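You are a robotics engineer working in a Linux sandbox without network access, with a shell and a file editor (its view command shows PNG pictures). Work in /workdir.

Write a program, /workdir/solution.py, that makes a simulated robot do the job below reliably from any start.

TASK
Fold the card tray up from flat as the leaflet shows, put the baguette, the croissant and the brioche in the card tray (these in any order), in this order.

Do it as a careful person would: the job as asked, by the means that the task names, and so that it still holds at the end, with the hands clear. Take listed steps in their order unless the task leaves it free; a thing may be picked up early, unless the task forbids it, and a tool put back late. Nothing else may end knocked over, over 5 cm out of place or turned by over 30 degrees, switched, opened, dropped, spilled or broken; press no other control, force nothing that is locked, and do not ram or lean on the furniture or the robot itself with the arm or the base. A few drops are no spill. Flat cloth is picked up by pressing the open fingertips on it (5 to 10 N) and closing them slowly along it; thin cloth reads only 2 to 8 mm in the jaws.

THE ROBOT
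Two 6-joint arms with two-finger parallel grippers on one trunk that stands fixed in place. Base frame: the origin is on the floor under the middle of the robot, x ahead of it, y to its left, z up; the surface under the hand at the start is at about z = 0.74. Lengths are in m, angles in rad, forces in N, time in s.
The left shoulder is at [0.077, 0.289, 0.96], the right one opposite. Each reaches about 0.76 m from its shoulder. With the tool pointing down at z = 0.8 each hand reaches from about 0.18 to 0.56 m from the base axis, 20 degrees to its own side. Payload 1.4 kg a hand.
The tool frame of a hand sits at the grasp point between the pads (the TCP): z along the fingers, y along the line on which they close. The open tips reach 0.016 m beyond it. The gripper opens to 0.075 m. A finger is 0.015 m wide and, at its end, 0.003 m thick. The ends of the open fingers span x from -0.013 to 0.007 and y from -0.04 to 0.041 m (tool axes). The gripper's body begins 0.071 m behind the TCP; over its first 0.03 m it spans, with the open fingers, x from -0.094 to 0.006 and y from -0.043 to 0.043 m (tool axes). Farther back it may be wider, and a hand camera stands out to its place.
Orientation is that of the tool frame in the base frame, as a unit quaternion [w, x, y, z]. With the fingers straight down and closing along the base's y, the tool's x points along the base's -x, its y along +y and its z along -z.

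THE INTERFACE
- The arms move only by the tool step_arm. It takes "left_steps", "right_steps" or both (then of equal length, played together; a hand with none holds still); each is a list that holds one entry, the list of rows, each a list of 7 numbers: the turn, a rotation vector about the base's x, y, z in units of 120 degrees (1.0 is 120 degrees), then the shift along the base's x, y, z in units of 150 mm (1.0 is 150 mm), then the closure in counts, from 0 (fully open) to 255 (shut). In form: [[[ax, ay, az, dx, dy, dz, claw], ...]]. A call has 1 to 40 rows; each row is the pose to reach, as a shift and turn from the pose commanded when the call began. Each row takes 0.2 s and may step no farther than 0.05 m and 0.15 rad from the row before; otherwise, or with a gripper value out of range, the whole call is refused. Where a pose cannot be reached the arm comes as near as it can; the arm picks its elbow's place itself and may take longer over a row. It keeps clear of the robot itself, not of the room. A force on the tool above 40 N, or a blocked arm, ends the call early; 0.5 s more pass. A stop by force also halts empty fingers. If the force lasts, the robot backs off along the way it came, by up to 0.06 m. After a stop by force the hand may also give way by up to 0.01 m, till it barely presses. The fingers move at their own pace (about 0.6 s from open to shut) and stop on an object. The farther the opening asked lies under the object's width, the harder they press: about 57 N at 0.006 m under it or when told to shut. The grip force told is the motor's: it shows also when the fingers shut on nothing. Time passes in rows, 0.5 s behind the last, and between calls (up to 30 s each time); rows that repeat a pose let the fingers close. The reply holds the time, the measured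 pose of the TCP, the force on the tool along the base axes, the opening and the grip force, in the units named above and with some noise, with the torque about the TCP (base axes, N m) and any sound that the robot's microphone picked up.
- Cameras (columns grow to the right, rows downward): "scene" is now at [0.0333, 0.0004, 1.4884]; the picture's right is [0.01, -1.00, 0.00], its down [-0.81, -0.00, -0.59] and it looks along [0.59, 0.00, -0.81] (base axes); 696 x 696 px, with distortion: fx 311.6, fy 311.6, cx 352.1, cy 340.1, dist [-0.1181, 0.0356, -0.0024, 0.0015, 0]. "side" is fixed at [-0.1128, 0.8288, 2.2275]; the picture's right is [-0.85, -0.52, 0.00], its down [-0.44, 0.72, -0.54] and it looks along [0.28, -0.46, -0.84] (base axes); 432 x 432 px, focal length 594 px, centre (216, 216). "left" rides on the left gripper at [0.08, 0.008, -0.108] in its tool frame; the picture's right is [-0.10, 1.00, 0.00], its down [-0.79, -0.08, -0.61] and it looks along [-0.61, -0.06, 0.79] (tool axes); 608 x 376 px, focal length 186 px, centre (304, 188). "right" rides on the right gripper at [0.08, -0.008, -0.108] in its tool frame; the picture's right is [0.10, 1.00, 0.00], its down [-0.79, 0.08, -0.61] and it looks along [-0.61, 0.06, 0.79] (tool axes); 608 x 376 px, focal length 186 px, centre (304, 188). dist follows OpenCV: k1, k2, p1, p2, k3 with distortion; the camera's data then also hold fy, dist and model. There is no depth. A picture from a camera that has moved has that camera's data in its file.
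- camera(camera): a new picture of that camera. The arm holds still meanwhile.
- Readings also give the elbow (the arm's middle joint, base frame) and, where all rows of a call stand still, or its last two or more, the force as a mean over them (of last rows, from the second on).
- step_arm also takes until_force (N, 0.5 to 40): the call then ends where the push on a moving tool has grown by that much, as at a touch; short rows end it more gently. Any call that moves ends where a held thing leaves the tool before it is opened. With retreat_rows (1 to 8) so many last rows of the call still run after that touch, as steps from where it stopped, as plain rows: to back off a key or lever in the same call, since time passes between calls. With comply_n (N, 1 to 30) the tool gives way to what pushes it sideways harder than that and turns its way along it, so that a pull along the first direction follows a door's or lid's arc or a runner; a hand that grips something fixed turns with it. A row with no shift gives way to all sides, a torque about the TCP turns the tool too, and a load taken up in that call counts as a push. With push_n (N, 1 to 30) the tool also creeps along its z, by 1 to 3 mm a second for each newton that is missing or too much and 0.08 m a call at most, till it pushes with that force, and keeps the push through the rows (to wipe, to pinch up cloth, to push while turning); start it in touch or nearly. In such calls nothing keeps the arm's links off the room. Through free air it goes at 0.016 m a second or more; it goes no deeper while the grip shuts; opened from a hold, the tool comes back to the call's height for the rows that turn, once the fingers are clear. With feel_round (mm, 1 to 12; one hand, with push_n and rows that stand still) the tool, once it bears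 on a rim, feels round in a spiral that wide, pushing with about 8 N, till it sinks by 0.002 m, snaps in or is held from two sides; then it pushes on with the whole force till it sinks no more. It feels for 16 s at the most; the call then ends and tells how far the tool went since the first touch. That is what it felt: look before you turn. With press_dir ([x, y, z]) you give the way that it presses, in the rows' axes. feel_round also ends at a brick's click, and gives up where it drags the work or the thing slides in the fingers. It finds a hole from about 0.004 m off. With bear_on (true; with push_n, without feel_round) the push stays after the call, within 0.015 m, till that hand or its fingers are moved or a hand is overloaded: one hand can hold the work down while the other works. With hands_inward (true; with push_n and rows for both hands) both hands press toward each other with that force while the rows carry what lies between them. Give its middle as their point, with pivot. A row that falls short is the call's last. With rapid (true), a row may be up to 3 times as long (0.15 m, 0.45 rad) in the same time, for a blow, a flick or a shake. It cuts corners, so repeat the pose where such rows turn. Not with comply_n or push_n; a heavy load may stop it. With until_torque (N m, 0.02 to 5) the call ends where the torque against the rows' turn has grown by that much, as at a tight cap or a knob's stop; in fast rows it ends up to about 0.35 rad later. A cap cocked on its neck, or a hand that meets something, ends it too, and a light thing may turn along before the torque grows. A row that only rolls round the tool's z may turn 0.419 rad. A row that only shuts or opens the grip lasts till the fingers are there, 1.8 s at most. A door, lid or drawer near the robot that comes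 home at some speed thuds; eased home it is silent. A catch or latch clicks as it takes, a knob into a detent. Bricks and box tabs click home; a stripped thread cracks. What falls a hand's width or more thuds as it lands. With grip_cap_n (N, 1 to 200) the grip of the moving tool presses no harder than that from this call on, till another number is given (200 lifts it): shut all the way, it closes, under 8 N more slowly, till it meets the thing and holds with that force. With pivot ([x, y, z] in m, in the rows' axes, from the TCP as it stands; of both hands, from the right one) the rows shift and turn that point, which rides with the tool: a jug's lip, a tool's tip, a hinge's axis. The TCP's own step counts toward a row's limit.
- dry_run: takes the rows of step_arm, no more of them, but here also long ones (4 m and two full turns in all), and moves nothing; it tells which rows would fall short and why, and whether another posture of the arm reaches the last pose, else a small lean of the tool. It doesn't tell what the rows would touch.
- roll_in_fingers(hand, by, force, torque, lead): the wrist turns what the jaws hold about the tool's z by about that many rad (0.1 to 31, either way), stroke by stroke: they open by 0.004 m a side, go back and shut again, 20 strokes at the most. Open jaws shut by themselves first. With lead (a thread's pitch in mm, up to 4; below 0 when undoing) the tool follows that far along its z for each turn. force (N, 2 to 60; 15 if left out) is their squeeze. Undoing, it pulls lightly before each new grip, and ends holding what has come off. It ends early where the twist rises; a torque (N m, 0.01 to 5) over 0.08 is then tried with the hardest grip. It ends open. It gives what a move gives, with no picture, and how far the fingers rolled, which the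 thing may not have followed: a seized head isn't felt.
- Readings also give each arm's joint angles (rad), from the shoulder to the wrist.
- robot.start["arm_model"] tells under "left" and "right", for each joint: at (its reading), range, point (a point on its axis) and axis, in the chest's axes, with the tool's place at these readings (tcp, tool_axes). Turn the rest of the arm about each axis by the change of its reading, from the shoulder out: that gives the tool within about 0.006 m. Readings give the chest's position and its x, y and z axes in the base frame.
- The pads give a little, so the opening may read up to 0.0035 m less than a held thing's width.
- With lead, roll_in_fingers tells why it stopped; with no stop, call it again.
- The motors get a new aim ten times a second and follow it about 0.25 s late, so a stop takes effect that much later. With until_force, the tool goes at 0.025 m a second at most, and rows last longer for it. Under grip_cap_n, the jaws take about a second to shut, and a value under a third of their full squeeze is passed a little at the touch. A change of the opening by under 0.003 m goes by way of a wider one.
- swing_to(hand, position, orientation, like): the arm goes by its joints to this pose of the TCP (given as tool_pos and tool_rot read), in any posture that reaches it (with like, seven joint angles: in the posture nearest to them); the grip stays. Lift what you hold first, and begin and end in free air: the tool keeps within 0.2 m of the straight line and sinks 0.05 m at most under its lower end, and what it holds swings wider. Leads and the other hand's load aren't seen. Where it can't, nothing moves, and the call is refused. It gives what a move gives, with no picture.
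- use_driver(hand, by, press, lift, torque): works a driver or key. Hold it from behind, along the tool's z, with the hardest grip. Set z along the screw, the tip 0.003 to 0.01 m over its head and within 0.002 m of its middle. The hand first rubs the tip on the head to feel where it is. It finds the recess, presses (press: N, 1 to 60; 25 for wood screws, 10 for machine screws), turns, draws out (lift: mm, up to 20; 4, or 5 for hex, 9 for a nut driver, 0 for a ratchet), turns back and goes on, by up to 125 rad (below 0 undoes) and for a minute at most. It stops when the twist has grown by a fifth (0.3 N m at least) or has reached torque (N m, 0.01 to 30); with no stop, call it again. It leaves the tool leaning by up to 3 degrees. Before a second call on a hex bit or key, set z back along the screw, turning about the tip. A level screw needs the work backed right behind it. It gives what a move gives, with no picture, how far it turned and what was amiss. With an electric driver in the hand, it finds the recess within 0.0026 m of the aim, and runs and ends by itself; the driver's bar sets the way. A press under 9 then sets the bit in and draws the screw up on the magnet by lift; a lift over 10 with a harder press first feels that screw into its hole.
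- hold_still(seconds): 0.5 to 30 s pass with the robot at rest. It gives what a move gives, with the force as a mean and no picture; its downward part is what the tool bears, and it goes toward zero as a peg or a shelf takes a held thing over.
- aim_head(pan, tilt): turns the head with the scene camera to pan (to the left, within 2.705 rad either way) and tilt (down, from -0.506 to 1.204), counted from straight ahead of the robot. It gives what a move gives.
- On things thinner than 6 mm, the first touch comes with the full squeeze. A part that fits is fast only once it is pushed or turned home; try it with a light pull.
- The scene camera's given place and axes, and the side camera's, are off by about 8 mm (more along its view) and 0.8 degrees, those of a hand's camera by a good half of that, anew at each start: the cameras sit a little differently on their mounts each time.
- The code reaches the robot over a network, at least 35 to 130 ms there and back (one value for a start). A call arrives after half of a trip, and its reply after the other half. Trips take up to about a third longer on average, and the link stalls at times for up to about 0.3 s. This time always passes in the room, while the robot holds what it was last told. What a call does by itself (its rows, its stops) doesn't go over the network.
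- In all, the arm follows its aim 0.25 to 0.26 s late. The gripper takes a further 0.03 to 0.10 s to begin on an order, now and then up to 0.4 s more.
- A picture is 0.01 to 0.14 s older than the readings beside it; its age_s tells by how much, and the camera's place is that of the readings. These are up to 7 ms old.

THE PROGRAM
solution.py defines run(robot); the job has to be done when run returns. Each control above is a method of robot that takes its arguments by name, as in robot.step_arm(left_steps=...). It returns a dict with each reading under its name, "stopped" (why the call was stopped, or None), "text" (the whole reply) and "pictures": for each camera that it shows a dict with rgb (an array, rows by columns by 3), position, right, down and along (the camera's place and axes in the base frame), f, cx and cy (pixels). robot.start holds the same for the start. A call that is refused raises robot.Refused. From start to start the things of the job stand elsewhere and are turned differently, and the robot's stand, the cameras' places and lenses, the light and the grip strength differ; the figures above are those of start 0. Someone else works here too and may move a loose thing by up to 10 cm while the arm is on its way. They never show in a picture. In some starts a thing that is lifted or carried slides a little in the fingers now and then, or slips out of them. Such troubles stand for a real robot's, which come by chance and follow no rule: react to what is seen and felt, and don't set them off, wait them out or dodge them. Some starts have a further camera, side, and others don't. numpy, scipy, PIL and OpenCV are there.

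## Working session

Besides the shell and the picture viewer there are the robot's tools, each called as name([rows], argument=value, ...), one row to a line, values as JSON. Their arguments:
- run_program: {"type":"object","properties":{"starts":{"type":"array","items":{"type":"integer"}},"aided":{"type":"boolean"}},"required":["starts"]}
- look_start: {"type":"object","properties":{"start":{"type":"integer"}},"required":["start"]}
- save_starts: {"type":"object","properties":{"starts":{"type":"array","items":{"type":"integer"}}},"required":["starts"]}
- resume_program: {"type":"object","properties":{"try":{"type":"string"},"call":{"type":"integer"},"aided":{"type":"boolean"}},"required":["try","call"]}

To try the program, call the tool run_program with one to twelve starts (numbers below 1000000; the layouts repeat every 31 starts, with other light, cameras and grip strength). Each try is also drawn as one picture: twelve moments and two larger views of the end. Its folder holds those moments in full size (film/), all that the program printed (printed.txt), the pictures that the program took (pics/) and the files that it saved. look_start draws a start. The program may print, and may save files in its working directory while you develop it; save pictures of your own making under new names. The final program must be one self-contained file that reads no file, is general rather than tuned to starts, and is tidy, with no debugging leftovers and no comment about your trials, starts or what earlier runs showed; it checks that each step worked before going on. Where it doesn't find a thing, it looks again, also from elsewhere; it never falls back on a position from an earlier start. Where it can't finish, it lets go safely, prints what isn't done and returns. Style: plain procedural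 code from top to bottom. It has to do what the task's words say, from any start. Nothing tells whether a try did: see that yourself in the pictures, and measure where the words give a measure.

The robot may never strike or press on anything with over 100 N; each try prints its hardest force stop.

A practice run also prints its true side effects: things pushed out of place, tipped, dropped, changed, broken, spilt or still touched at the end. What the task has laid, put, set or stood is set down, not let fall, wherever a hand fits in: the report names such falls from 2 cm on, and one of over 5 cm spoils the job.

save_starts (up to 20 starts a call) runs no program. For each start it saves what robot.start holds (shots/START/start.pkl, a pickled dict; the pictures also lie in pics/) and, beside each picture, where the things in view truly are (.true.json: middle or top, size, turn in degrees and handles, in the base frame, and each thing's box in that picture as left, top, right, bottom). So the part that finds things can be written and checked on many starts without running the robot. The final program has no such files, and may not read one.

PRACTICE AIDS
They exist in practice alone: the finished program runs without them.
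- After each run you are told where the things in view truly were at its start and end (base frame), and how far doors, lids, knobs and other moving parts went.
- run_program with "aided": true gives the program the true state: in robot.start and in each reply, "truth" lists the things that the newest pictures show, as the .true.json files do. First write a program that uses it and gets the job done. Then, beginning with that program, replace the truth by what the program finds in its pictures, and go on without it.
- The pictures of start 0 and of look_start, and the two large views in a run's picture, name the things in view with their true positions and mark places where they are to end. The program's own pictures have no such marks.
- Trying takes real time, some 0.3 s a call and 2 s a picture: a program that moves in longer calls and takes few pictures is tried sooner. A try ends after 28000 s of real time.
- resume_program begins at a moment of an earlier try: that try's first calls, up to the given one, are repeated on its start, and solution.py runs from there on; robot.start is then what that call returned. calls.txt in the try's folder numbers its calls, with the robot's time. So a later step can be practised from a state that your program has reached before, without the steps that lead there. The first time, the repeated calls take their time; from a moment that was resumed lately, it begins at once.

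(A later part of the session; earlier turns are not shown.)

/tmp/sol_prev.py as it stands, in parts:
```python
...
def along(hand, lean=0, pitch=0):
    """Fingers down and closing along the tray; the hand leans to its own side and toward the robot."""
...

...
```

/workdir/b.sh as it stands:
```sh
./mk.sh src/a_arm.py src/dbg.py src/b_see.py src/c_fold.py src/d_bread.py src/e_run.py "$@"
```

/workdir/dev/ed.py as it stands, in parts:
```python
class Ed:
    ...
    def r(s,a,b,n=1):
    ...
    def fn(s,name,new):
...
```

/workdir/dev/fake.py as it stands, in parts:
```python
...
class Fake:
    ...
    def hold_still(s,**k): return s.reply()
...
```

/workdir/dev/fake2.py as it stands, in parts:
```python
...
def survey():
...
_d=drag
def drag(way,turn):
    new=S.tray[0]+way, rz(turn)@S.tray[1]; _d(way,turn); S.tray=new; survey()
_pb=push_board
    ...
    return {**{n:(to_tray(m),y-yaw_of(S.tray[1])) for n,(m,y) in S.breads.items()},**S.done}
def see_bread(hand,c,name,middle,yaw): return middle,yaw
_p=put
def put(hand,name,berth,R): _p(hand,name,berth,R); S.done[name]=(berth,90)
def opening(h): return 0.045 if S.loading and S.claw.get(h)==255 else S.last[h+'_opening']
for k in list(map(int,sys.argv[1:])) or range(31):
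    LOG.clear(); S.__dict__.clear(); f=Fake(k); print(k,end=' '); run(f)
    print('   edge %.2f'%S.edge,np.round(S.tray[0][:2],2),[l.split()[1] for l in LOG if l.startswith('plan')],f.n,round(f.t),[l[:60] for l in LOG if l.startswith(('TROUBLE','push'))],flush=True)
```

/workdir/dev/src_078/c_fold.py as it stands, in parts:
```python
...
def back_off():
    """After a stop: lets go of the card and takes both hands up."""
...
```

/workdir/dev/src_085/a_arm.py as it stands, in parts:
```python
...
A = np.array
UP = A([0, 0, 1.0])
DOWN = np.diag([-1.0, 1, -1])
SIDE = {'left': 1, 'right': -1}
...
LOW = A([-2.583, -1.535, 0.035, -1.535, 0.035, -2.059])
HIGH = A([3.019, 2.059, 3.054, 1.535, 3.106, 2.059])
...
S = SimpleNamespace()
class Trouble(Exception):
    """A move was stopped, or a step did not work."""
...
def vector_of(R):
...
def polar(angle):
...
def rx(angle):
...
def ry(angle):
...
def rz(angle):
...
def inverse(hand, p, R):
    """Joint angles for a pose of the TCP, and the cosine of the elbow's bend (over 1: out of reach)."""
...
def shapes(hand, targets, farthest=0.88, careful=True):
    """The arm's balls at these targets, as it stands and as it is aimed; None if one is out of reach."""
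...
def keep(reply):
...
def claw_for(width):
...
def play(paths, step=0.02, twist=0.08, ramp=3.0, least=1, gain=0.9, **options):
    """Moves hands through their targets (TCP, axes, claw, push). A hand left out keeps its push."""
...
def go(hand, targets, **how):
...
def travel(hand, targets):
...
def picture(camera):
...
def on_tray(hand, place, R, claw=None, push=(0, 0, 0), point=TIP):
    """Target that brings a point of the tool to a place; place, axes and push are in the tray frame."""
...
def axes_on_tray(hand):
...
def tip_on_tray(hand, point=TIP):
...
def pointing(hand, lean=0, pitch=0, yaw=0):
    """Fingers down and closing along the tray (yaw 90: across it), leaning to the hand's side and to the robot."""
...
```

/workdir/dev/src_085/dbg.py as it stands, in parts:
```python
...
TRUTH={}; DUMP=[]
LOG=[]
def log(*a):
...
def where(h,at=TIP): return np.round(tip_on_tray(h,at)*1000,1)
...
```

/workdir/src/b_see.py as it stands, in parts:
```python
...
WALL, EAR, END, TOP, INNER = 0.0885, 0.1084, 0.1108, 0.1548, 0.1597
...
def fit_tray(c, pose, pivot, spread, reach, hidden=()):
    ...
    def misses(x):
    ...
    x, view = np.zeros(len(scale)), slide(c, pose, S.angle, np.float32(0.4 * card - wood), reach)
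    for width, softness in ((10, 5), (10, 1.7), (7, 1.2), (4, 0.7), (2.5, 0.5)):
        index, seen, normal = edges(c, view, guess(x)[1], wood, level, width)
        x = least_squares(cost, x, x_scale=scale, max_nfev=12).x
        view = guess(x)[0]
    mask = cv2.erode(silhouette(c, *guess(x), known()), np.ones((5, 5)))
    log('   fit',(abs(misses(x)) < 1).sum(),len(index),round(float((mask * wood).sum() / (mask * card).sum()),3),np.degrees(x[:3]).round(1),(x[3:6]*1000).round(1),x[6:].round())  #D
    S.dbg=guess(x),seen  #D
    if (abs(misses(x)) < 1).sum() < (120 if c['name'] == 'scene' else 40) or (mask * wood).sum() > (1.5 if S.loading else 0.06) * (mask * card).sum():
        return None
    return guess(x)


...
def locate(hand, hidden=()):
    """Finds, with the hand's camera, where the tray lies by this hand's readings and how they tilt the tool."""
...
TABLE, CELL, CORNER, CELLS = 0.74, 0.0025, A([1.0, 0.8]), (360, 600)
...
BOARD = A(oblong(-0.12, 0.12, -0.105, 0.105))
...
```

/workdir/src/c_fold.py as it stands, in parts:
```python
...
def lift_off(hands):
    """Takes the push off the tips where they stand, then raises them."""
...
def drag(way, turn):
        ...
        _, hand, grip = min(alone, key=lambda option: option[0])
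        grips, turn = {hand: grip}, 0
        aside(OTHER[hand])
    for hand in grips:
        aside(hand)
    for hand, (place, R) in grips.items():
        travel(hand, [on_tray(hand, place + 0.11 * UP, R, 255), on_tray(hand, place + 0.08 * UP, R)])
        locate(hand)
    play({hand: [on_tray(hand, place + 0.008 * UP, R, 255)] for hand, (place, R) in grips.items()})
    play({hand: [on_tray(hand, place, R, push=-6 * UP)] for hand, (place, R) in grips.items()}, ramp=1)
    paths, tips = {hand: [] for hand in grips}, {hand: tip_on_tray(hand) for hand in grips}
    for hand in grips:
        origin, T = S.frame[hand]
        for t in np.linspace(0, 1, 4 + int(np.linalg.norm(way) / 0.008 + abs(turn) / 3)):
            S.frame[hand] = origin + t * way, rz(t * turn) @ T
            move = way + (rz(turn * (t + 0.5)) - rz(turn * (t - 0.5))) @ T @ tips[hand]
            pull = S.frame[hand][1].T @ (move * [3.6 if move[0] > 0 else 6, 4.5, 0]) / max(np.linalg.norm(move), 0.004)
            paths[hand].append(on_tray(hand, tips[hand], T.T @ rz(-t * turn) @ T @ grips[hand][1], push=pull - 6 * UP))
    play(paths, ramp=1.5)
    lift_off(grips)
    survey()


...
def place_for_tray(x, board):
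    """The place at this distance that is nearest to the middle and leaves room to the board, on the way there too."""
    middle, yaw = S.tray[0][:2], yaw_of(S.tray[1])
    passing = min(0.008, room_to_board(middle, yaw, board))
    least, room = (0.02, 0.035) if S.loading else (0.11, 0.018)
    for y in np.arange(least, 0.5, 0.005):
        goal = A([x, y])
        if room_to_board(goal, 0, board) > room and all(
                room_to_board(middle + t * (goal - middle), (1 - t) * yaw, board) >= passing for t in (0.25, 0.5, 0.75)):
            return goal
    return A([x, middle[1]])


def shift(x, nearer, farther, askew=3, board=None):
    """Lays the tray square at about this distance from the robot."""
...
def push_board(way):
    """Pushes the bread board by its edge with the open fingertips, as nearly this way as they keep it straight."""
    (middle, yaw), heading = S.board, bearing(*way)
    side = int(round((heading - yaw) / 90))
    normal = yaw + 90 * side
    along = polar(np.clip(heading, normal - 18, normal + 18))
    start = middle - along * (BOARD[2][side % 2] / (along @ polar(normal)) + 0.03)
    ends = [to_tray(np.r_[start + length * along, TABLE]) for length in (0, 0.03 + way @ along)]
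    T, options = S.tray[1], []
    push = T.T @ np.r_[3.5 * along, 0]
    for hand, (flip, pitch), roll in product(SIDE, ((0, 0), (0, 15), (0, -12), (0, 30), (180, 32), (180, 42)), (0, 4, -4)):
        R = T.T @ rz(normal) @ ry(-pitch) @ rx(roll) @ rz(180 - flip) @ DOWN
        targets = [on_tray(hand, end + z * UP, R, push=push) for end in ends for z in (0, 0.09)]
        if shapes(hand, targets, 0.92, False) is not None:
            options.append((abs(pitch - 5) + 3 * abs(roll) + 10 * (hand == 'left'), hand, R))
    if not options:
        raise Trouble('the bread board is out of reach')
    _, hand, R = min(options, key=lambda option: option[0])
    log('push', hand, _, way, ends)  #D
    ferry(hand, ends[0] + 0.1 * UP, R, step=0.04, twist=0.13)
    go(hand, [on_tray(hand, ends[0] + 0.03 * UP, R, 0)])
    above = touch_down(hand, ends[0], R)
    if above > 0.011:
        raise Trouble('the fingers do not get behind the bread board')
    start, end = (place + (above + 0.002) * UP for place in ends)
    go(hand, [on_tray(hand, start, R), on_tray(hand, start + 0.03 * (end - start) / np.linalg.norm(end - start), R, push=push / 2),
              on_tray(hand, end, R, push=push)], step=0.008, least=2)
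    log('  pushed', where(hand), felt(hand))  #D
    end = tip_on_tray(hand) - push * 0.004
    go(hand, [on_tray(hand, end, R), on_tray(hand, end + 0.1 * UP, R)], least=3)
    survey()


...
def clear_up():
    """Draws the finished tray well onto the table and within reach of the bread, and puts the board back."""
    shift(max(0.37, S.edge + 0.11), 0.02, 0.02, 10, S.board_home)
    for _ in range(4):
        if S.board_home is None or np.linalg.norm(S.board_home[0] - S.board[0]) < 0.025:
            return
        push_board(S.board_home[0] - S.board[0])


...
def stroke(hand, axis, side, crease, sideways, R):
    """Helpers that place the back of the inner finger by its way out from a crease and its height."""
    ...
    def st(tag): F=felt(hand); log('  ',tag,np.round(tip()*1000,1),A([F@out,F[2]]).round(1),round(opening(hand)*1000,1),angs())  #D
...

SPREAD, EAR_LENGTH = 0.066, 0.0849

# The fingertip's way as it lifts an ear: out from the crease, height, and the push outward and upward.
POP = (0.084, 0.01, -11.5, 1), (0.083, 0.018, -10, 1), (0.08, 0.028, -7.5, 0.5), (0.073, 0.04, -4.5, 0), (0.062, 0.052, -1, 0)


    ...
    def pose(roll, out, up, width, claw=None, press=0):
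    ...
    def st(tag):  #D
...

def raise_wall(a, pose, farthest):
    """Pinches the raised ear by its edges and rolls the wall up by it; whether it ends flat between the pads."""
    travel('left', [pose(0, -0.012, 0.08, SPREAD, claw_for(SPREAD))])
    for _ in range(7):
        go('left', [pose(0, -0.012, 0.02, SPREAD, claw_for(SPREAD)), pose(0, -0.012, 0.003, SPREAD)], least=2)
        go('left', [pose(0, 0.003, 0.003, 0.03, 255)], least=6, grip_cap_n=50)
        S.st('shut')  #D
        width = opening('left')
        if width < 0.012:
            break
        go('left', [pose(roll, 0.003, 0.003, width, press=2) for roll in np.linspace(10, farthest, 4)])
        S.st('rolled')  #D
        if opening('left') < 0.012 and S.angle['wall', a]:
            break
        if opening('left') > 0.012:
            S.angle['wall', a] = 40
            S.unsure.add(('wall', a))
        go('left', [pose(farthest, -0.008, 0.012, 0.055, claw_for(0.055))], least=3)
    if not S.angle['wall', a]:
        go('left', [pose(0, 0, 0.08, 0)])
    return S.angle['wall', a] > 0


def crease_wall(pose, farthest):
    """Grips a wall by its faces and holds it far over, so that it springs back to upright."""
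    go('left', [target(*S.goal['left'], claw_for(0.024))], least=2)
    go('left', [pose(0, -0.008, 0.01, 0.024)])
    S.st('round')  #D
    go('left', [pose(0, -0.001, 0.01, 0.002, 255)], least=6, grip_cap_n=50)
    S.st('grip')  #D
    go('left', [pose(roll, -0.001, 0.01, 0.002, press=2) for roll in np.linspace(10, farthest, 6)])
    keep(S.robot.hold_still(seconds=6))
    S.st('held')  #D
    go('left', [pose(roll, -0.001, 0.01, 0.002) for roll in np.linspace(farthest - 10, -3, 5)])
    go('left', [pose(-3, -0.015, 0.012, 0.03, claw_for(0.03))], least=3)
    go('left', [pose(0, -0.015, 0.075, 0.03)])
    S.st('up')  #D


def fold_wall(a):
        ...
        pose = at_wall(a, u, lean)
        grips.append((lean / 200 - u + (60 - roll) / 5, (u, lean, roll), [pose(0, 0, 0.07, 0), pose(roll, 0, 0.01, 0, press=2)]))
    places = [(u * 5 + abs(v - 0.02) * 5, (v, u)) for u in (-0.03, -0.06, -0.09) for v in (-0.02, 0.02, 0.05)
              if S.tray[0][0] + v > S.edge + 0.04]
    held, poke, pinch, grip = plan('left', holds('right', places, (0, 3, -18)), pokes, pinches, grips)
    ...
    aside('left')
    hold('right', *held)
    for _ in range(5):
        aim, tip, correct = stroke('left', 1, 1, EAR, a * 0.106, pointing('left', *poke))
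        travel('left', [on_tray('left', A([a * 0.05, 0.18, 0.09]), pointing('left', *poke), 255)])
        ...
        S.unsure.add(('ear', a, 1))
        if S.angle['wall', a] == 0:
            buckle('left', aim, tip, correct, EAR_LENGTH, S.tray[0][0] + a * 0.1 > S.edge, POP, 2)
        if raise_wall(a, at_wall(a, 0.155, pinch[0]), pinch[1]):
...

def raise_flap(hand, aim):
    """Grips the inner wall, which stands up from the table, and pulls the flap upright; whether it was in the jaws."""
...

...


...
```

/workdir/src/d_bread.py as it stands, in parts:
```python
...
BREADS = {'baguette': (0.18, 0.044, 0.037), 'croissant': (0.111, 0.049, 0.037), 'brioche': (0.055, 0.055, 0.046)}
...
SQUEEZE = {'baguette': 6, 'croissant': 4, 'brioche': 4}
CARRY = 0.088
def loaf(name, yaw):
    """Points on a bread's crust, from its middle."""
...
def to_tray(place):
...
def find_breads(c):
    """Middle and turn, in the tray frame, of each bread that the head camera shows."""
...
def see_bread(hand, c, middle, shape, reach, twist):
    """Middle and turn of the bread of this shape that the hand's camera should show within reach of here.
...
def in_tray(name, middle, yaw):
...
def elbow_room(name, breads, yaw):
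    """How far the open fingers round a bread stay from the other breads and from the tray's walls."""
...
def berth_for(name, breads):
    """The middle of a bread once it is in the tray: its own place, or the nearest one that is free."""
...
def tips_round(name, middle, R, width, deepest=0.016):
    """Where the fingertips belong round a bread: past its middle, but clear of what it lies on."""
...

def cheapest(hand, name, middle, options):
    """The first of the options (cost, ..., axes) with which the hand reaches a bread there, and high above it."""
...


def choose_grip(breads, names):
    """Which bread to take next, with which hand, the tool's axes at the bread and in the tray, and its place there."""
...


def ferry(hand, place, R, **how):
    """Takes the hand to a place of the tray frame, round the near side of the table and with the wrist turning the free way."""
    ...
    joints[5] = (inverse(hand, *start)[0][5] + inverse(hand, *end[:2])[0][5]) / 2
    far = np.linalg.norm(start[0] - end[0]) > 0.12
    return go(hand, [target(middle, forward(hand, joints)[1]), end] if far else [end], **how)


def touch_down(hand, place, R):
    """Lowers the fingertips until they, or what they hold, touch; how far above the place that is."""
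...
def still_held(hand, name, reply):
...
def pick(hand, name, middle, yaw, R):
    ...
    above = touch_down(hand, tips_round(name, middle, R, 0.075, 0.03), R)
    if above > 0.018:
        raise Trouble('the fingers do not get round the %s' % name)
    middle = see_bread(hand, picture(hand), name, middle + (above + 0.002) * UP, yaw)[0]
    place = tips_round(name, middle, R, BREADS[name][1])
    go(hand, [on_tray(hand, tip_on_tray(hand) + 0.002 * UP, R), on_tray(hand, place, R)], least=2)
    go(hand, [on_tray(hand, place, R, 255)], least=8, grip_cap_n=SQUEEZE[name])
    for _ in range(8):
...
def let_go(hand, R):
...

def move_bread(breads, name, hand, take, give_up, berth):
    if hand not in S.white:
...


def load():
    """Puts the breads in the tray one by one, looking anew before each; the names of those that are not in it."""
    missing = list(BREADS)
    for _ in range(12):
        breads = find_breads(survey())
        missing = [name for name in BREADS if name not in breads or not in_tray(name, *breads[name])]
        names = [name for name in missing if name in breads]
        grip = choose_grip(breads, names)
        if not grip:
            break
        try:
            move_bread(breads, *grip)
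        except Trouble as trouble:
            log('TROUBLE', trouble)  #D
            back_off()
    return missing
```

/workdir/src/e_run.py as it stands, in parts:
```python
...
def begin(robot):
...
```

```bash
cd /workdir && for s in 23 4; do echo == $s; grep "^push\|  touch\|pushed\|^survey\|TROUBLE\|STEP" runs/085_start$s/log.txt | sed 's/  */ /g; s/array//g' | awk '/^push/{p=4} p>0{print; p--} /TROUBLE/{print}' | uniq | cut -c1-150 | head -44; done; python3 - <<'E'
import pickle,numpy as np
L=pickle.load(open('dev/layouts.pkl','rb'))
for k in (4,23,27,5,24,29):
    print(k,{n:(t['centre'][:2],t['yaw']) for n,t in L[k].items() if n in('card tray','wooden bread board','baguette','croissant','brioche') or 'leaf' in n})
E
```

```text
== 23
push left 37 [ 0. -0.14] [([ 0.0041, -0.1927, -0.001 ]), ([ 0.0296, -0.3607, -0.001 ])]
 touch [ 0.9 -189.3 9.3] [ 4.1385 -192.6641 -1. ] 0.075 [-6.9, 6.7, 14.3]
 pushed [ 29. -381.7 26.4] [ 0.7124 -0.6946 -1.9598]
survey [0.5047 0.286 0.741 ] -8.5 edge 0.346 board (([ 0.5025, -0.16 ]), -72) [0.511, -0.163, 0.746]
TROUBLE fold_wall stopped in row 2 (right hand): the force on the tool passed its limit at 40 N (the readings are from after the stop); the commanded 
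push right 5 [-0.0075 0.0975] [([-0.0025, -0.5288, -0.001 ]), ([ 0.0017, -0.4011, -0.001 ])]
 touch [ -3. -529.8 9.1] [ -2.4947 -528.8301 -1. ] 0.0749 [1.0, -0.8, 11.8]
 pushed [ -0.2 -388.2 13.8] [-0.1656 0.5244 0.2315]
survey [0.4452 0.2211 0.741 ] 6.3 edge 0.336 board (([ 0.4875, -0.1425]), -72) [0.511, -0.159, 0.746]
push right 5 [-0.0075 0.0875] [([-0.002 , -0.5192, -0.001 ]), ([ 0.0009, -0.4014, -0.001 ])]
 touch [ -2.9 -516.4 9.4] [ -2.0305 -519.1855 -1. ] 0.075 [-0.7, -0.8, 11.5]
 pushed [ 0.6 -386.7 16.7] [ 0.2399 0.5152 -1.3475]
survey [0.4443 0.221 0.741 ] 6.3 edge 0.336 board (([ 0.4875, -0.14 ]), -72) [0.511, -0.157, 0.746]
push right 5 [-0.0075 0.085 ] [([ 0.0003, -0.5167, -0.001 ]), ([ 0.0028, -0.4014, -0.001 ])]
 touch [ 0.7 -518.3 9.5] [ 0.3217 -516.6593 -1. ] 0.0749 [1.9, -0.6, 11.8]
 pushed [ 1.9 -385.9 15.4] [ 0.203 0.2948 -0.7156]
survey [0.4446 0.2211 0.741 ] 6.3 edge 0.336 board (([ 0.4875, -0.14 ]), -73) [0.511, -0.155, 0.746]
push right 5 [-0.0075 0.085 ] [([-0.0002, -0.5162, -0.001 ]), ([ 0.0023, -0.4009, -0.001 ])]
 touch [ -0.1 -517.2 9.3] [ -0.2183 -516.2361 -1. ] 0.0749 [2.1, -0.2, 11.8]
 pushed [ 1.7 -385.3 15.9] [ 0.1986 0.3475 -0.8608]
survey [0.4446 0.221 0.741 ] 6.3 edge 0.336 board (([ 0.4875, -0.135 ]), -74) [0.511, -0.152, 0.746]
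TROUBLE the brioche is not where it was
== 4
push right 5 [ 0. -0.055] [([-0.0117, -0.2441, -0.001 ]), ([ 0.0312, -0.315 , -0.001 ])]
 touch [ -15.1 -243.9 -1.4] [ -11.7207 -244.1452 -1. ] 0.075 [3.9, 3.1, 9.5]
 pushed [ 36. -323.3 -1.2] [ 1.436 -1.4634 1.0754]
survey [0.5222 0.2152 0.741 ] -15.2 edge 0.299 board (([ 0.5125, -0.225 ]), -56) [0.517, -0.228, 0.746]
TROUBLE fold_wall stopped in row 15 (left hand): the force on the tool passed its limit at 43 N (the readings are from after the stop); the commanded 
push right 17 [-0.0075 0.055 ] [([ 0.1306, -0.5112, -0.001 ]), ([ 0.1076, -0.4296, -0.001 ])]
 touch [ 128. -510.6 -0.9] [ 130.5624 -511.2421 -1. ] 0.0747 [-9.2, 1.2, 5.7]
 pushed [ 108.6 -427.4 0.3] [-0.0465 2.4797 -0.2968]
survey [0.4011 0.1363 0.741 ] 1.3 edge 0.291 board (([ 0.4725, -0.1475]), -55) [0.492, -0.152, 0.746]
push right 5 [ 0.0175 -0.02 ] [([-0.0316, -0.1697, -0.001 ]), ([ 0.0047, -0.2131, -0.001 ])]
 touch [ -32.2 -171.9 -0. ] [ -31.617 -169.6937 -1. ] 0.0744 [-0.6, -1.7, 8.2]
 pushed [ 7.7 -221.9 2.4] [ 1.4661 -1.6463 0.1077]
survey [0.4006 0.1388 0.741 ] 1.1 edge 0.291 board (([ 0.4875, -0.17 ]), -55) [0.508, -0.173, 0.746]
4 {'card tray': ([0.522, 0.214], -105.0), 'baguette': ([0.444, -0.098], -55.0), 'croissant': ([0.543, -0.242], -55.0), 'brioche': ([0.468, -0.185], -55.0)}
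23 {'card tray': ([0.502, 0.284], -98.0), 'baguette': ([0.501, -0.147], 98.0), 'croissant': ([0.477, 0.026], 98.0), 'brioche': ([0.519, -0.058], 98.0), 'wooden bread board': ([0.489, -0.06], 98.0)}
27 {'card tray': ([0.529, 0.374], 83.0), 'baguette': ([0.569, 0.08], -112.0), 'croissant': ([0.504, -0.082], -112.0), 'brioche': ([0.509, 0.012], -112.0)}
5 {'card tray': ([0.48, 0.07], -83.0), 'baguette': ([0.619, -0.279], 15.0), 'croissant': ([0.788, -0.234], 15.0), 'brioche': ([0.71, -0.286], 15.0)}
24 {'card tray': ([0.517, 0.196], 70.0), 'baguette': ([0.467, -0.244], -19.0), 'croissant': ([0.632, -0.301], -19.0), 'brioche': ([0.538, -0.3], -19.0), 'wooden bread board': ([0.55, -0.273], -19.0)}
29 {'card tray': ([0.523, 0.311], -64.0), 'baguette': ([0.627, -0.101], -133.0), 'croissant': ([0.508, -0.229], -133.0), 'brioche': ([0.546, -0.143], -133.0)}
```

```bash
cd /workdir && cat > /tmp/p27.py <<'E'
import sys; src=open('/workdir/dev/fake2.py').read().split("for k in list(map")[0]; exec(src)
f=Fake(27); begin(f); survey(); print(S.board,S.tray[0],S.edge,place_for_tray(0.40,S.board))
middle,yaw=S.board
for heading in (-90,-105,-112):
  side=int(round((heading-yaw)/90)); normal=yaw+90*side; along=polar(np.clip(heading,normal-18,normal+18))
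  start=middle-along*(BOARD[2][side%2]/(along@polar(normal))+0.03); T=S.tray[1]
  print('heading',heading,normal,start)
  for hand in SIDE:
    for flip,pitch in ((0,0),(0,15),(0,-12),(0,30),(180,32),(180,42),(180,52)):
      for roll in (4,-4):
        R=T.T@rz(normal)@ry(-pitch)@rx(roll)@rz(180-flip)@DOWN
        o=[]
        for L in (0,0.06,0.12,0.18,0.22):
            t=on_tray(hand,to_tray(np.r_[start+L*along,TABLE+0.05]),R); q,st=inverse(hand,*t[:2]); o.append('%.2f%s'%(st,'' if ((q>LOW+.04)&(q<HIGH-.04)).all() else '!'))
        if min(float(x.strip('!')) for x in o)<0.95: print('  ',hand,flip,pitch,roll,*o)
E
python3 /tmp/p27.py
```

```text
(array([ 0.5425, -0.005 ]), 68) [0.5444 0.37   0.741 ] 0.35875 [0.4 0.4]
heading -90 -112 [0.5534 0.1508]
   left 0 0 4 0.81 0.90 1.03 1.22 1.37
   left 0 15 4 0.90 0.93 1.01 1.15 1.27
   left 0 -12 4 0.77 0.89 1.07 1.31 1.49
   left 180 32 4 0.89 0.92 1.01 1.15 1.27
   right 0 -12 4 2.06 1.67 1.33 1.04 0.88
heading -105 -112 [0.5816 0.1408]
   right 0 -12 4 2.20 1.74 1.34 0.99 0.78
heading -112 -112 [0.5987 0.1341]
   right 0 -12 4 2.28 1.79 1.35 0.96 0.73
   right 0 -12 -4 2.46 1.96 1.52 1.14 0.91
```

```bash
cd /workdir && cat > /tmp/e2.py <<'E'
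import sys; sys.path.insert(0,'dev')
from ed import Ed
with Ed('b_see.py') as e:
    e.r("""    if (abs(misses(x)) < 1).sum() < (120 if c['name'] == 'scene' else 40) or (mask * wood).sum() > (1.5 if S.loading else 0.06) * (mask * card).sum():
        return None
""","""    enough, foreign = 120 if c['name'] == 'scene' else 25 if hidden else 40, 1.5 if S.loading else 0.06
    if (abs(misses(x)) < 1).sum() < enough or (mask * wood).sum() > foreign * (mask * card).sum():
        return None
""")
with Ed('c_fold.py') as e:
    e.r("""    play({hand: [on_tray(hand, place + 0.008 * UP, R, 255)] for hand, (place, R) in grips.items()})
""","""    misplaced = (S.tray[0] - np.mean([S.frame[hand][0] for hand in grips], 0)) * [1, 1, 0]
    goal, way = S.tray[0] + way, way + misplaced - np.clip(misplaced, -0.012, 0.012)
    play({hand: [on_tray(hand, place + 0.008 * UP, R, 255)] for hand, (place, R) in grips.items()})
""")
    e.r("""    lift_off(grips)
    survey()
""","""    S.tray = goal, rz(turn) @ S.tray[1]
    lift_off(grips)
    survey()
""")
    e.r("(0.02, 0.035) if S.loading","(0.03, 0.035) if S.loading")
    e.r("shift(max(0.37, S.edge + 0.11), 0.02, 0.02, 10, S.board_home)","shift(max(0.385, S.edge + 0.11), 0.015, 0.02, 10, S.board_home)")
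    e.r("push = T.T @ np.r_[3.5 * along, 0]","push = T.T @ np.r_[4 * along, 0]")
    e.r("""    if above > 0.011:
        raise Trouble('the fingers do not get behind the bread board')
    start, end = (place + (above + 0.002) * UP for place in ends)
    go(hand, [on_tray(hand, start, R), on_tray(hand, start + 0.03 * (end - start) / np.linalg.norm(end - start), R, push=push / 2),
              on_tray(hand, end, R, push=push)], step=0.008, least=2)
""","""    if above > 0.018:
        raise Trouble('the fingers do not get behind the bread board')
    start, end = (place + above * UP for place in ends)
    go(hand, [on_tray(hand, start + 0.005 * push, R, push=push / 2 - 4 * UP), on_tray(hand, end, R, push=push - 4 * UP)],
       step=0.008, least=2)
""")
    e.fn('raise_wall','''
def flat_in_jaws():
    return 0.0006 < opening('left') < 0.005


def raise_wall(a, pose, farthest):
    """Pinches the raised ear by its edges and rolls the wall up by it, till the ear tips flat between the pads.

    Tells whether it did.
    """
    travel('left', [pose(0, -0.012, 0.08, SPREAD, claw_for(SPREAD))])
    for _ in range(7):
        go('left', [pose(0, -0.012, 0.02, SPREAD, claw_for(SPREAD)), pose(0, -0.012, 0.003, SPREAD)], least=2)
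        go('left', [pose(0, 0.003, 0.003, 0.028, claw_for(0.022))], least=7, grip_cap_n=50)
        S.st('shut')  #D
        pinch = 0.003, 0.003, opening('left')
        if opening('left') < 0.027:
            pinch = BY_FACES
            go('left', [pose(0, *pinch, 255)], least=6)
            S.st('faces')  #D
        if opening('left') < 0.0006:
            break
        S.angle['wall', a] = 40
        S.unsure.add(('wall', a))
        go('left', [pose(roll, *pinch, 255, 2) for roll in np.linspace(10, farthest, 4)])
        S.st('rolled')  #D
        if flat_in_jaws():
            go('left', [pose(roll, *BY_FACES) for roll in np.linspace(farthest - 10, 0, 4)])
            return True
        go('left', [pose(farthest, -0.008, 0.012, 0.055, claw_for(0.055))], least=3)
    go('left', [pose(0, -0.008, up, 0.03, claw_for(0.03)) for up in (0.012, 0.08)], least=3)
    return False
''')
    e.r("""    go('left', [pose(0, -0.001, 0.01, 0.002, 255)], least=6, grip_cap_n=50)
    S.st('grip')  #D
    go('left', [pose(roll, -0.001, 0.01, 0.002, press=2) for roll in np.linspace(10, farthest, 6)])
    keep(S.robot.hold_still(seconds=6))
    S.st('held')  #D
    go('left', [pose(roll, -0.001, 0.01, 0.002) for roll in np.linspace(farthest - 10, -3, 5)])
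""","""    go('left', [pose(0, *BY_FACES, 255)], least=7, grip_cap_n=50)
    S.st('grip')  #D
    if flat_in_jaws():
        go('left', [pose(roll, *BY_FACES, press=2) for roll in np.linspace(10, farthest, 6)])
        keep(S.robot.hold_still(seconds=6))
        S.st('held')  #D
        go('left', [pose(roll, *BY_FACES) for roll in np.linspace(farthest - 10, -3, 5)])
    if not flat_in_jaws():
        raise Trouble('a long wall is not in the fingers')
""")
    e.r("""SPREAD, EAR_LENGTH = 0.066, 0.0849
""","""SPREAD, EAR_LENGTH = 0.066, 0.0849

# Where the inner pad's end belongs, out from the crease and up, and the opening, to hold a long wall by its faces.
BY_FACES = -0.001, 0.01, 0.002
""")
    e.r("""    for _ in range(5):
        aim, tip, correct = stroke('left', 1, 1, EAR""","""    for again in range(4):
        aim, tip, correct = stroke('left', 1, 1, EAR""")
    e.r("        if S.angle['wall', a] == 0:\n            buckle","        if again or S.angle['wall', a] == 0:\n            buckle")
with Ed('d_bread.py') as e:
    e.fn('cheapest','''
def reaches(hand, name, middle, tilts):
    """Those of the tool's tilts (turn, pitch, roll) that reach a bread there and high above it, with a cost for stretching."""
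    found = []
    for turn, pitch, roll in tilts:
        R = rz(turn) @ ry(pitch) @ rx(roll) @ DOWN
        targets = [on_tray(hand, tips_round(name, middle, R, 0.05) + z * UP, R) for z in (-0.005, CARRY + 0.01)]
        joints, stretch = zip(*(inverse(hand, *aim[:2]) for aim in targets))
        if max(stretch) < 0.92 and abs(A(joints)[:, 5]).max() < 1.85 and shapes(hand, targets, 0.92, False) is not None:
            found.append((15 * max(max(stretch) - 0.78, 0), turn, pitch, roll))
    return A(found).reshape(-1, 4).T
''')
    e.fn('choose_grip','''
def best_grip(breads, name, hand):
    """Cost, the tool's axes at the bread and in the tray, and the bread's place there; None if the hand does not reach."""
    (middle, yaw), berth = breads[name], berth_for(name, breads)
    turns = range(0, 360, 20) if name == 'brioche' else (yaw, yaw + 180)
    tight = {turn: 200 * max(0.012 - elbow_room(name, breads, turn), 0) for turn in turns}
    take = reaches(hand, name, middle, product(turns, range(-48, 49, 8), range(-24, 25, 6)))
    leave = reaches(hand, name, berth, product((90, -90), range(-40, 41, 8), range(-18, 19, 6)))
    if not take.size or not leave.size:
        return None
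    cost = (take[0] + [tight[turn] for turn in take[1]] + (take[2] / 30) ** 2 + (take[3] / 15) ** 2)[:, None]
    cost = cost + leave[0] + (leave[2] / 60) ** 2 + (leave[3] / 40) ** 2
    cost += ((take[2, :, None] - leave[2]) / 12) ** 2 + ((take[3, :, None] - leave[3]) / 20) ** 2
    i, j = np.unravel_index(cost.argmin(), cost.shape)
    log('  option', name, hand, round(cost.min(), 2), take[:, i].round(1), leave[:, j].round(1))  #D
    return cost.min(), *(rz(turn) @ ry(pitch) @ rx(roll) @ DOWN for _, turn, pitch, roll in (take[:, i], leave[:, j])), berth
''')
    e.r("    far = np.linalg.norm(start[0] - end[0]) > 0.12\n","    far = np.linalg.norm(start[0] - end[0]) > 0.12 or np.linalg.norm(vector_of(start[1] @ end[1].T)) > 1.2\n")
    e.fn('pick','''
def sight(hand, name, breads):
    """Brings the open fingers over a bread and puts its place right by what they see; gives the grip for it."""
    for _ in range(4):
        grip, (middle, yaw) = best_grip(breads, name, hand), breads[name]
        if grip is None:
            raise Trouble('the %s is out of reach' % name)
        above = middle - 0.05 * grip[1][:, 2]
        ferry(hand, A([*above[:2], CARRY + 0.01]), grip[1], step=0.04, twist=0.13)
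        go(hand, [on_tray(hand, above, grip[1], 0)], least=4)
        seen, turn = see_bread(hand, picture(hand), middle, loaf(name, yaw), 0.045, 0 if name == 'brioche' else 24)
        log('    true', TRUTH.get(name, {}).get('centre'), TRUTH.get(name, {}).get('yaw'))  #D
        breads[name] = seen, yaw + turn
        if np.linalg.norm(seen - middle) < 0.012:
            return rz(turn) @ grip[1], *grip[2:]
    raise Trouble('the %s does not lie still' % name)


def pick(hand, name, middle, yaw, R):
    """Lowers the fingers round a bread, looks again, grips it gently and lifts it; gives where the fingertips were."""
    go(hand, [on_tray(hand, middle - 0.045 * R[:, 2], R)], least=2)
    above = touch_down(hand, tips_round(name, middle, R, 0.075, 0.03), R)
    if above > 0.018:
        raise Trouble('the fingers do not get round the %s' % name)
    middle = middle + (above + 0.002) * UP
    middle = see_bread(hand, picture(hand), middle, loaf(name, yaw), 0.02, 0 if name == 'brioche' else 9)[0]
    place = tips_round(name, middle, R, BREADS[name][1])
    go(hand, [on_tray(hand, tip_on_tray(hand) + 0.002 * UP, R), on_tray(hand, place, R)], least=2)
    go(hand, [on_tray(hand, place, R, 255)], least=8, grip_cap_n=SQUEEZE[name])
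    for _ in range(8):
        width = opening(hand)
        reply = keep(S.robot.hold_still(seconds=0.6))
        log('  gripped', where(hand), opening(hand), S.last[hand + '_gripper_force'])  #D
        if width - opening(hand) < 0.001:
            break
    still_held(hand, name, reply)
    axes = axes_on_tray(hand)
    S.held = axes.T @ (middle - tip_on_tray(hand)) * [1, 0, 1], loaf(name, yaw) @ axes
    still_held(hand, name, go(hand, [on_tray(hand, A([*place[:2], CARRY]), R)], step=0.015))
    return place
''')
    e.fn('put','''
def put(hand, name, berth, R, others):
    """Looks at the tray and at how the bread sits in the fingers, and sets it down on the tray's floor."""
    offset, shape = S.held
    still_held(hand, name, ferry(hand, A([*(berth - R @ offset)[:2], CARRY]), R, step=0.025, twist=0.1))
    for again in range(3):
        c = locate(hand, others + [tip_on_tray(hand) + (offset + 1.3 * shape) @ axes_on_tray(hand).T])
        tip, axes = tip_on_tray(hand), axes_on_tray(hand)
        middle, turn = see_bread(hand, c, tip + axes @ offset, shape @ axes.T, BREADS[name][0] / 10 + 0.006 * again, 6)
        offset = axes.T @ (middle - tip)
        place, R = berth - rz(-turn) @ R @ offset, rz(-turn) @ R
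        shape = shape @ (axes.T @ rz(turn) @ axes).T
        still_held(hand, name, go(hand, [on_tray(hand, A([*place[:2], z]), R) for z in (CARRY, 0.06, 0.03)], step=0.012, least=2))
        if touch_down(hand, place, R) < 0.014:
            return let_go(hand, R)
        still_held(hand, name, go(hand, [on_tray(hand, A([*place[:2], CARRY]), R)], step=0.015))
    raise Trouble('the %s does not go down in the tray' % name)
''')
    e.fn('move_bread','''
def move_bread(breads, name, hand):
    """Takes a bread to the tray; if it cannot be put in, it goes back to where it was."""
    if hand not in S.white:
        travel(hand, [on_tray(hand, z * UP, pointing(hand, 15, 10), 0) for z in (0.13, 0.09)])
        locate(hand)
    take, leave, berth = sight(hand, name, breads)
    place = pick(hand, name, *breads[name], take)
    others = [middle + 1.15 * loaf(other, yaw) for other, (middle, yaw) in breads.items()
              if other != name and in_tray(other, middle, yaw)]
    try:
        put(hand, name, berth, leave, others)
    except Trouble:
        if opening(hand) > 0.02:
            go(hand, [on_tray(hand, A([*tip_on_tray(hand)[:2], CARRY]), axes_on_tray(hand))])
            ferry(hand, A([*place[:2], CARRY]), take, step=0.025, twist=0.1)
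            touch_down(hand, place, take)
            let_go(hand, take)
        raise
''')
    e.fn('load','''
def load():
    """Puts the breads in the tray one by one, looking anew before each; the names of those that are not in it."""
    missing, tries = list(BREADS), {name: k / 2 for k, name in enumerate(BREADS)}
    for _ in range(14):
        breads = find_breads(survey())
        missing = [name for name in BREADS if name not in breads or not in_tray(name, *breads[name])]
        grips = {(name, hand): best_grip(breads, name, hand) for name, hand in product(missing, SIDE) if name in breads}
        costs = {key: grip[0] + 2 * tries[key[0]] + (key[1] == 'left') / 4 for key, grip in grips.items() if grip}
        if not costs:
            break
        name, hand = min(costs, key=costs.get)
        tries[name] += 1
        log('BREAD', name, hand)  #D
        try:
            move_bread(breads, name, hand)
        except (Trouble, S.robot.Refused) as trouble:
            log('TROUBLE', trouble)  #D
            back_off()
    return missing
''')
E
python3 /tmp/e2.py && ./b.sh && python3 - <<'E'
s=open('/workdir/dev/fake2.py').read()
s=s.replace("def see_bread(hand,c,name,middle,yaw): return middle,yaw","def see_bread(hand,c,middle,*a): return middle,0")
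s=s.replace("def put(hand,name,berth,R): _p(hand,name,berth,R)","def put(hand,name,berth,R,o): _p(hand,name,berth,R,o)")
s=s.replace("def raise_flap","def flat_in_jaws(): return True\ndef raise_flap")
s=s.replace("new=S.tray[0]+way, rz(turn)@S.tray[1]; _d(way,turn); S.tray=new; survey()","_d(way,turn)")
s=s.replace("def opening(h): return 0.045 if S.loading and S.claw.get(h)==255 else","def opening(h): return 0.045 if S.loading and S.claw.get(h)==255 else")
s=s.replace("flush=True)","flush=True)\n    if len(sys.argv)<5: print('\\n'.join(l for l in LOG if l.startswith(('BREAD','  option'))))")
open('/workdir/dev/fake2.py','w').write(s)
E
time python3 dev/fake2.py 7 23 24
```

```text
7 Done: the tray is folded and the three breads are in it.
   edge 0.31 [0.42 0.06] ['1.86', '0.83', '1.11', '-0.15', '0.22', '0.55', '0.21', '0.21', '1.45'] 225 469 []
  option baguette left 4.18 [  0. 254. -48.  12.] [  0. -90. -40.  12.]
  option baguette right 0.76 [  0.  74. -16.  -6.] [  0.1  90.  -16.  -12. ]
  option croissant right 0.47 [  0. -28. -16.   0.] [  0.  90. -16.  -6.]
  option brioche right 0.0 [  0. 100.   0.   0.] [ 0. 90.  0.  0.]
BREAD baguette right
  option baguette right 0.76 [  0.  74. -16.  -6.] [  0.1  90.  -16.  -12. ]
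  option croissant right 0.47 [  0. -28. -16.   0.] [  0.  90. -16.  -6.]
  option brioche right 0.0 [  0. 100.   0.   0.] [ 0. 90.  0.  0.]
BREAD croissant right
  option croissant right 0.47 [  0. -28. -16.   0.] [  0.  90. -16.  -6.]
  option brioche right 0.0 [  0. 100.   0.   0.] [ 0. 90.  0.  0.]
BREAD brioche right
  option brioche right 0.0 [  0. 100.   0.   0.] [ 0. 90.  0.  0.]
23 Done: the tray is folded and the three breads are in it.
   edge 0.34 [0.45 0.22] ['1.4', '0.9', '-0.15', '0.22', '0.8', '0.21', '0.21'] 228 473 ['push left 37 [ 0.   -0.14] [array([ 0.0058, -0.1929, -0.001 ', 'push right 5 [0.   0.14] [array([ 0.0262, -0.5712, -0.001 ])']
  option baguette left 3.84 [  0.   8. -40. -18.] [  0. -90. -40. -12.]
  option croissant left 0.27 [ 0. 17. -8. -6.] [ 0 90 -8 -6]
  option brioche left 1.42 [  0. 320. -32.   0.] [  0 -90 -32   0]
  option brioche right 1.71 [  0.   0. -24.  -6.] [  0.  90. -32. -12.]
BREAD croissant left
  option croissant left 0.27 [ 0. 17. -8. -6.] [ 0 90 -8 -6]
  option baguette left 3.84 [  0.   8. -40. -18.] [  0. -90. -40. -12.]
  option brioche left 1.42 [  0. 320. -32.   0.] [  0 -90 -32   0]
  option brioche right 1.71 [  0.   0. -24.  -6.] [  0.  90. -32. -12.]
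BREAD brioche left
  option brioche left 1.42 [  0. 320. -32.   0.] [  0 -90 -32   0]
  option baguette left 3.84 [  0.   8. -40. -18.] [  0. -90. -40. -12.]
BREAD baguette left
  option baguette left 3.84 [  0.   8. -40. -18.] [  0. -90. -40. -12.]
24 Done: the tray is folded and the three breads are in it.
   edge 0.35 [0.46 0.03] ['1.4', '0.9', '-0.15', '0.22', '0.3', '0.21', '0.21', '1.2'] 216 448 []
  option baguette left 7.42 [  1.1 251.  -48.   24. ] [  0. -90. -40.  18.]
  option baguette right 1.08 [  0.  71. -16.  -6.] [  0.  90. -16. -18.]
  option croissant right 2.25 [  0.5  90.   -8.  -18. ] [  0.  90.  -8. -18.]
  option brioche right 0.0 [  0. 100.   0.   0.] [ 0. 90.  0.  0.]
BREAD baguette right
  option baguette right 1.08 [  0.  71. -16.  -6.] [  0.  90. -16. -18.]
  option croissant right 2.25 [  0.5  90.   -8.  -18. ] [  0.  90.  -8. -18.]
  option brioche right 0.0 [  0. 100.   0.   0.] [ 0. 90.  0.  0.]
BREAD brioche right
  option brioche right 0.0 [  0. 100.   0.   0.] [ 0. 90.  0.  0.]
  option croissant right 2.25 [  0.5  90.   -8.  -18. ] [  0.  90.  -8. -18.]
BREAD croissant right
  option croissant right 2.25 [  0.5  90.   -8.  -18. ] [  0.  90.  -8. -18.]
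real	0m26.550s
user	0m26.428s
sys	0m0.236s
```

```bash
cd /workdir && rm -rf dev/src_086 && cp -r src dev/src_086 && python3 -m pyflakes solution.py 2>/dev/null | head
```

```text
(no output)
```

run_program(starts=[16,29,24,1,23,7,4,3,8,19,22,28], aided=true)

```text
start 16: the program ran to its end; ended at 728 s after 670 calls; force stops 0; side effects: none; picture: runs/086_start16/film.png
truly, at the start (base frame, m): card tray middle [0.471, 0.235, 0.741], turned 104.0 degrees; baguette middle [0.552, -0.111, 0.77], turned -107.0 degrees; card tray inside top [0.467, 0.234, 0.742], turned 104.0 degrees; croissant middle [0.501, -0.279, 0.771], turned -107.0 degrees; brioche middle [0.498, -0.185, 0.78], turned -107.0 degrees; card tray back wall middle [0.363, 0.208, 0.741], turned to 0.0 degrees (shut 90.0, open 0.0); card tray left back ear middle [0.401, 0.064, 0.741], turned to 0.0 degrees (shut 90.0, open 0.0); card tray left outer wall middle [0.503, 0.106, 0.741], turned to 0.0 degrees (shut 90.0, open 0.0); card tray left wall top middle [0.509, 0.082, 0.741], turned to 0.0 degrees (shut 90.0, open 0.0); card tray right back ear middle [0.328, 0.351, 0.741], turned to 0.0 degrees (shut 90.0, open 0.0); card tray left inner wall middle [0.515, 0.059, 0.741], turned to 0.0 degrees (shut 90.0, open 0.0); card tray right outer wall middle [0.438, 0.364, 0.741], turned to 0.0 degrees (shut 90.0, open 0.0); card tray right wall top middle [0.432, 0.387, 0.741], turned to 0.0 degrees (shut 90.0, open 0.0); card tray front wall middle [0.578, 0.262, 0.741], turned to 0.0 degrees (shut 90.0, open 0.0); card tray right inner wall middle [0.426, 0.411, 0.741], turned to 0.0 degrees (shut 90.0, open 0.0); card tray left front ear middle [0.613, 0.118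, 0.741], turned to 0.0 degrees (shut 90.0, open 0.0)
truly, at the end (base frame, m): card tray middle [0.4, 0.101, 0.741], turned 91.0 degrees; baguette middle [0.446, 0.099, 0.76], turned -5.0 degrees; card tray inside top [0.396, 0.101, 0.742], turned 91.0 degrees; croissant middle [0.347, 0.148, 0.761], turned 10.0 degrees; brioche middle [0.362, 0.027, 0.77], turned -96.0 degrees; card tray right back ear middle [0.347, 0.209, 0.765], turned to 89.6 degrees (shut 90.0, open 0.0); card tray right wall top middle [0.398, 0.21, 0.785], turned to 88.8 degrees (shut 90.0, open 0.0); card tray right outer wall middle [0.398, 0.212, 0.763], turned to 89.3 degrees (shut 90.0, open 0.0); card tray right inner wall middle [0.398, 0.207, 0.763], turned to 90.2 degrees (shut 90.0, open 0.0)
truly, parts that move: card tray back wall turns from 90 (shut) to 0 (open) degrees: 0 at the start, 0 to 141 on the way, 85.6 at the end; card tray left back ear turns from 90 (shut) to 0 (open) degrees: 0 at the start, -7.6 to 160.6 on the way, 89.6 at the end; card tray left outer wall turns from 90 (shut) to 0 (open) degrees: 0 at the start, -0.1 to 90.6 on the way, 89.3 at the end; card tray left wall top turns from 90 (shut) to 0 (open) degrees: 0 at the start, 0 to 132.2 on the way, 89.6 at the end; card tray right back ear turns from 90 (shut) to 0 (open) degrees: 0 at the start, -0.1 to 164.5 on the way, 89.6 at the end; card tray left inner wall turns from 90 (shut) to 0 (open) degrees: 0 at the start, -5.9 to 108.3 on the way, 89.5 at the end; card tray right outer wall turns from 90 (shut) to 0 (open) degrees: 0 at the start, -2.8 to 90.7 on the way, 89.3 at the end; card tray right wall top turns from 90 (shut) to 0 (open) degrees: 0 at the start, -0.4 to 141.7 on the way, 88.8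 at the end
Done: the tray is folded and the three breads are in it.

start 29: the program ran to its end; ended at 893 s after 813 calls; force stops 0; side effects: none; picture: runs/086_start29/film.png
truly, at the start (base frame, m): card tray middle [0.523, 0.311, 0.741], turned -64.0 degrees; baguette middle [0.627, -0.101, 0.77], turned -133.0 degrees; card tray inside top [0.527, 0.313, 0.742], turned -64.0 degrees; croissant middle [0.508, -0.229, 0.771], turned -133.0 degrees; brioche middle [0.546, -0.143, 0.78], turned -133.0 degrees; card tray front wall middle [0.424, 0.262, 0.741], turned to 0.0 degrees (shut 90.0, open 0.0); card tray right front ear middle [0.491, 0.13, 0.741], turned to 0.0 degrees (shut 90.0, open 0.0); card tray left front ear middle [0.359, 0.395, 0.741], turned to 0.0 degrees (shut 90.0, open 0.0); card tray right outer wall middle [0.582, 0.192, 0.741], turned to 0.0 degrees (shut 90.0, open 0.0); card tray right wall top middle [0.593, 0.17, 0.741], turned to 0.0 degrees (shut 90.0, open 0.0); card tray left outer wall middle [0.464, 0.43, 0.741], turned to 0.0 degrees (shut 90.0, open 0.0); card tray right inner wall middle [0.604, 0.149, 0.741], turned to 0.0 degrees (shut 90.0, open 0.0); card tray left wall top middle [0.453, 0.452, 0.741], turned to 0.0 degrees (shut 90.0, open 0.0); card tray left inner wall middle [0.442, 0.473, 0.741], turned to 0.0 degrees (shut 90.0, open 0.0); card tray back wall middle [0.622, 0.361, 0.741], turned to 0.0 degrees (shut 90.0, open 0.0); card tray right back ear middle [0.687, 0.227, 0.741], turned to 0.0 degrees (shut 90.0, open 0.0)
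truly, at the end (base frame, m): card tray middle [0.432, 0.139, 0.741], turned -97.0 degrees; baguette middle [0.472, 0.143, 0.76], turned -10.0 degrees; card tray inside top [0.436, 0.138, 0.742], turned -97.0 degrees; croissant middle [0.403, 0.188, 0.761], turned -4.0 degrees; brioche middle [0.382, 0.073, 0.77], turned -88.0 degrees; card tray left front ear middle [0.395, 0.252, 0.764], turned to 89.6 degrees (shut 90.0, open 0.0); card tray left wall top middle [0.445, 0.247, 0.785], turned to 90.1 degrees (shut 90.0, open 0.0); card tray left outer wall middle [0.445, 0.249, 0.763], turned to 89.3 degrees (shut 90.0, open 0.0); card tray left inner wall middle [0.444, 0.244, 0.763], turned to 89.0 degrees (shut 90.0, open 0.0); card tray front wall middle [0.342, 0.149, 0.763], turned to 86.0 degrees (shut 90.0, open 0.0); card tray left back ear middle [0.495, 0.241, 0.764], turned to 89.6 degrees (shut 90.0, open 0.0)
truly, parts that move: card tray front wall turns from 90 (shut) to 0 (open) degrees: 0 at the start, 0 to 140.4 on the way, 86 at the end; card tray right front ear turns from 90 (shut) to 0 (open) degrees: 0 at the start, -4.8 to 158.1 on the way, 89.6 at the end; card tray left front ear turns from 90 (shut) to 0 (open) degrees: 0 at the start, -2 to 164.1 on the way, 89.6 at the end; card tray right outer wall turns from 90 (shut) to 0 (open) degrees: 0 at the start, -0.1 to 90.7 on the way, 89.3 at the end; card tray right wall top turns from 90 (shut) to 0 (open) degrees: 0 at the start, -0.1 to 138.3 on the way, 88.5 at the end; card tray left outer wall turns from 90 (shut) to 0 (open) degrees: 0 at the start, -1.3 to 90.6 on the way, 89.3 at the end; card tray right inner wall turns from 90 (shut) to 0 (open) degrees: 0 at the start, -5.6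 to 107.1 on the way, 90.6 at the end; card tray left wall top turns from 90 (shut) to 0 (open) degrees: 0 at the start, -0.3 to 143.6 on the way, 90.1 at the end
Done: the tray is folded and the three breads are in it.

start 24: the program ran to its end; ended at 823 s after 779 calls; force stops 0; side effects: none; picture: runs/086_start24/film.png
truly, at the start (base frame, m): card tray middle [0.517, 0.196, 0.741], turned 70.0 degrees; baguette middle [0.467, -0.244, 0.77], turned -19.0 degrees; card tray inside top [0.513, 0.198, 0.742], turned 70.0 degrees; croissant middle [0.632, -0.301, 0.771], turned -19.0 degrees; brioche middle [0.538, -0.3, 0.78], turned -19.0 degrees; card tray left back ear middle [0.363, 0.095, 0.741], turned to 0.0 degrees (shut 90.0, open 0.0); card tray left wall top middle [0.462, 0.049, 0.741], turned to 0.0 degrees (shut 90.0, open 0.0); card tray left inner wall middle [0.454, 0.026, 0.741], turned to 0.0 degrees (shut 90.0, open 0.0); card tray left outer wall middle [0.471, 0.072, 0.741], turned to 0.0 degrees (shut 90.0, open 0.0); card tray back wall middle [0.413, 0.235, 0.741], turned to 0.0 degrees (shut 90.0, open 0.0); card tray left front ear middle [0.568, 0.02, 0.741], turned to 0.0 degrees (shut 90.0, open 0.0); card tray right back ear middle [0.466, 0.373, 0.741], turned to 0.0 degrees (shut 90.0, open 0.0); card tray front wall middle [0.621, 0.158, 0.741], turned to 0.0 degrees (shut 90.0, open 0.0); card tray right outer wall middle [0.563, 0.321, 0.741], turned to 0.0 degrees (shut 90.0, open 0.0); wooden bread board middle [0.55, -0.273, 0.746], turned -19.0 degrees; card tray right wall top middle [0.572, 0.344, 0.741], turned to 0.0 degrees (shut 90.0, open 0.0)
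truly, at the end (base frame, m): card tray middle [0.432, 0.045, 0.741], turned 88.0 degrees; baguette middle [0.47, 0.037, 0.76], turned -4.0 degrees; card tray inside top [0.428, 0.046, 0.742], turned 88.0 degrees; croissant middle [0.392, 0.078, 0.761], turned -2.0 degrees; brioche middle [0.387, -0.03, 0.77], turned 16.0 degrees; card tray right back ear middle [0.385, 0.156, 0.764], turned to 89.6 degrees (shut 90.0, open 0.0); card tray right wall top middle [0.436, 0.154, 0.785], turned to 88.2 degrees (shut 90.0, open 0.0); wooden bread board middle [0.55, -0.273, 0.746], turned -19.0 degrees; card tray right outer wall middle [0.436, 0.156, 0.763], turned to 89.3 degrees (shut 90.0, open 0.0); card tray right inner wall middle [0.436, 0.151, 0.764], turned to 90.8 degrees (shut 90.0, open 0.0)
truly, parts that move: card tray left back ear turns from 90 (shut) to 0 (open) degrees: 0 at the start, -12.3 to 153.9 on the way, 89.6 at the end; card tray left wall top turns from 90 (shut) to 0 (open) degrees: 0 at the start, -0.1 to 121.6 on the way, 89.4 at the end; card tray left inner wall turns from 90 (shut) to 0 (open) degrees: 0 at the start, -6.4 to 107.7 on the way, 89.6 at the end; card tray left outer wall turns from 90 (shut) to 0 (open) degrees: 0 at the start, -0.1 to 89.9 on the way, 89.3 at the end; card tray back wall turns from 90 (shut) to 0 (open) degrees: 0 at the start, 0 to 143.3 on the way, 85.8 at the end; card tray left front ear turns from 90 (shut) to 0 (open) degrees: 0 at the start, -18.5 to 164.7 on the way, 89.7 at the end; card tray right back ear turns from 90 (shut) to 0 (open) degrees: 0 at the start, -13.8 to 167.4 on the way, 89.6 at the end; card tray front wall turns from 90 (shut) to 0 (open) degrees: 0 at the start, 0 to 145.4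 on the way, 86.7 at the end
Done: the tray is folded and the three breads are in it.

start 1: the program ran to its end; ended at 759 s after 688 calls; force stops 0; side effects: none; picture: runs/086_start1/film.png
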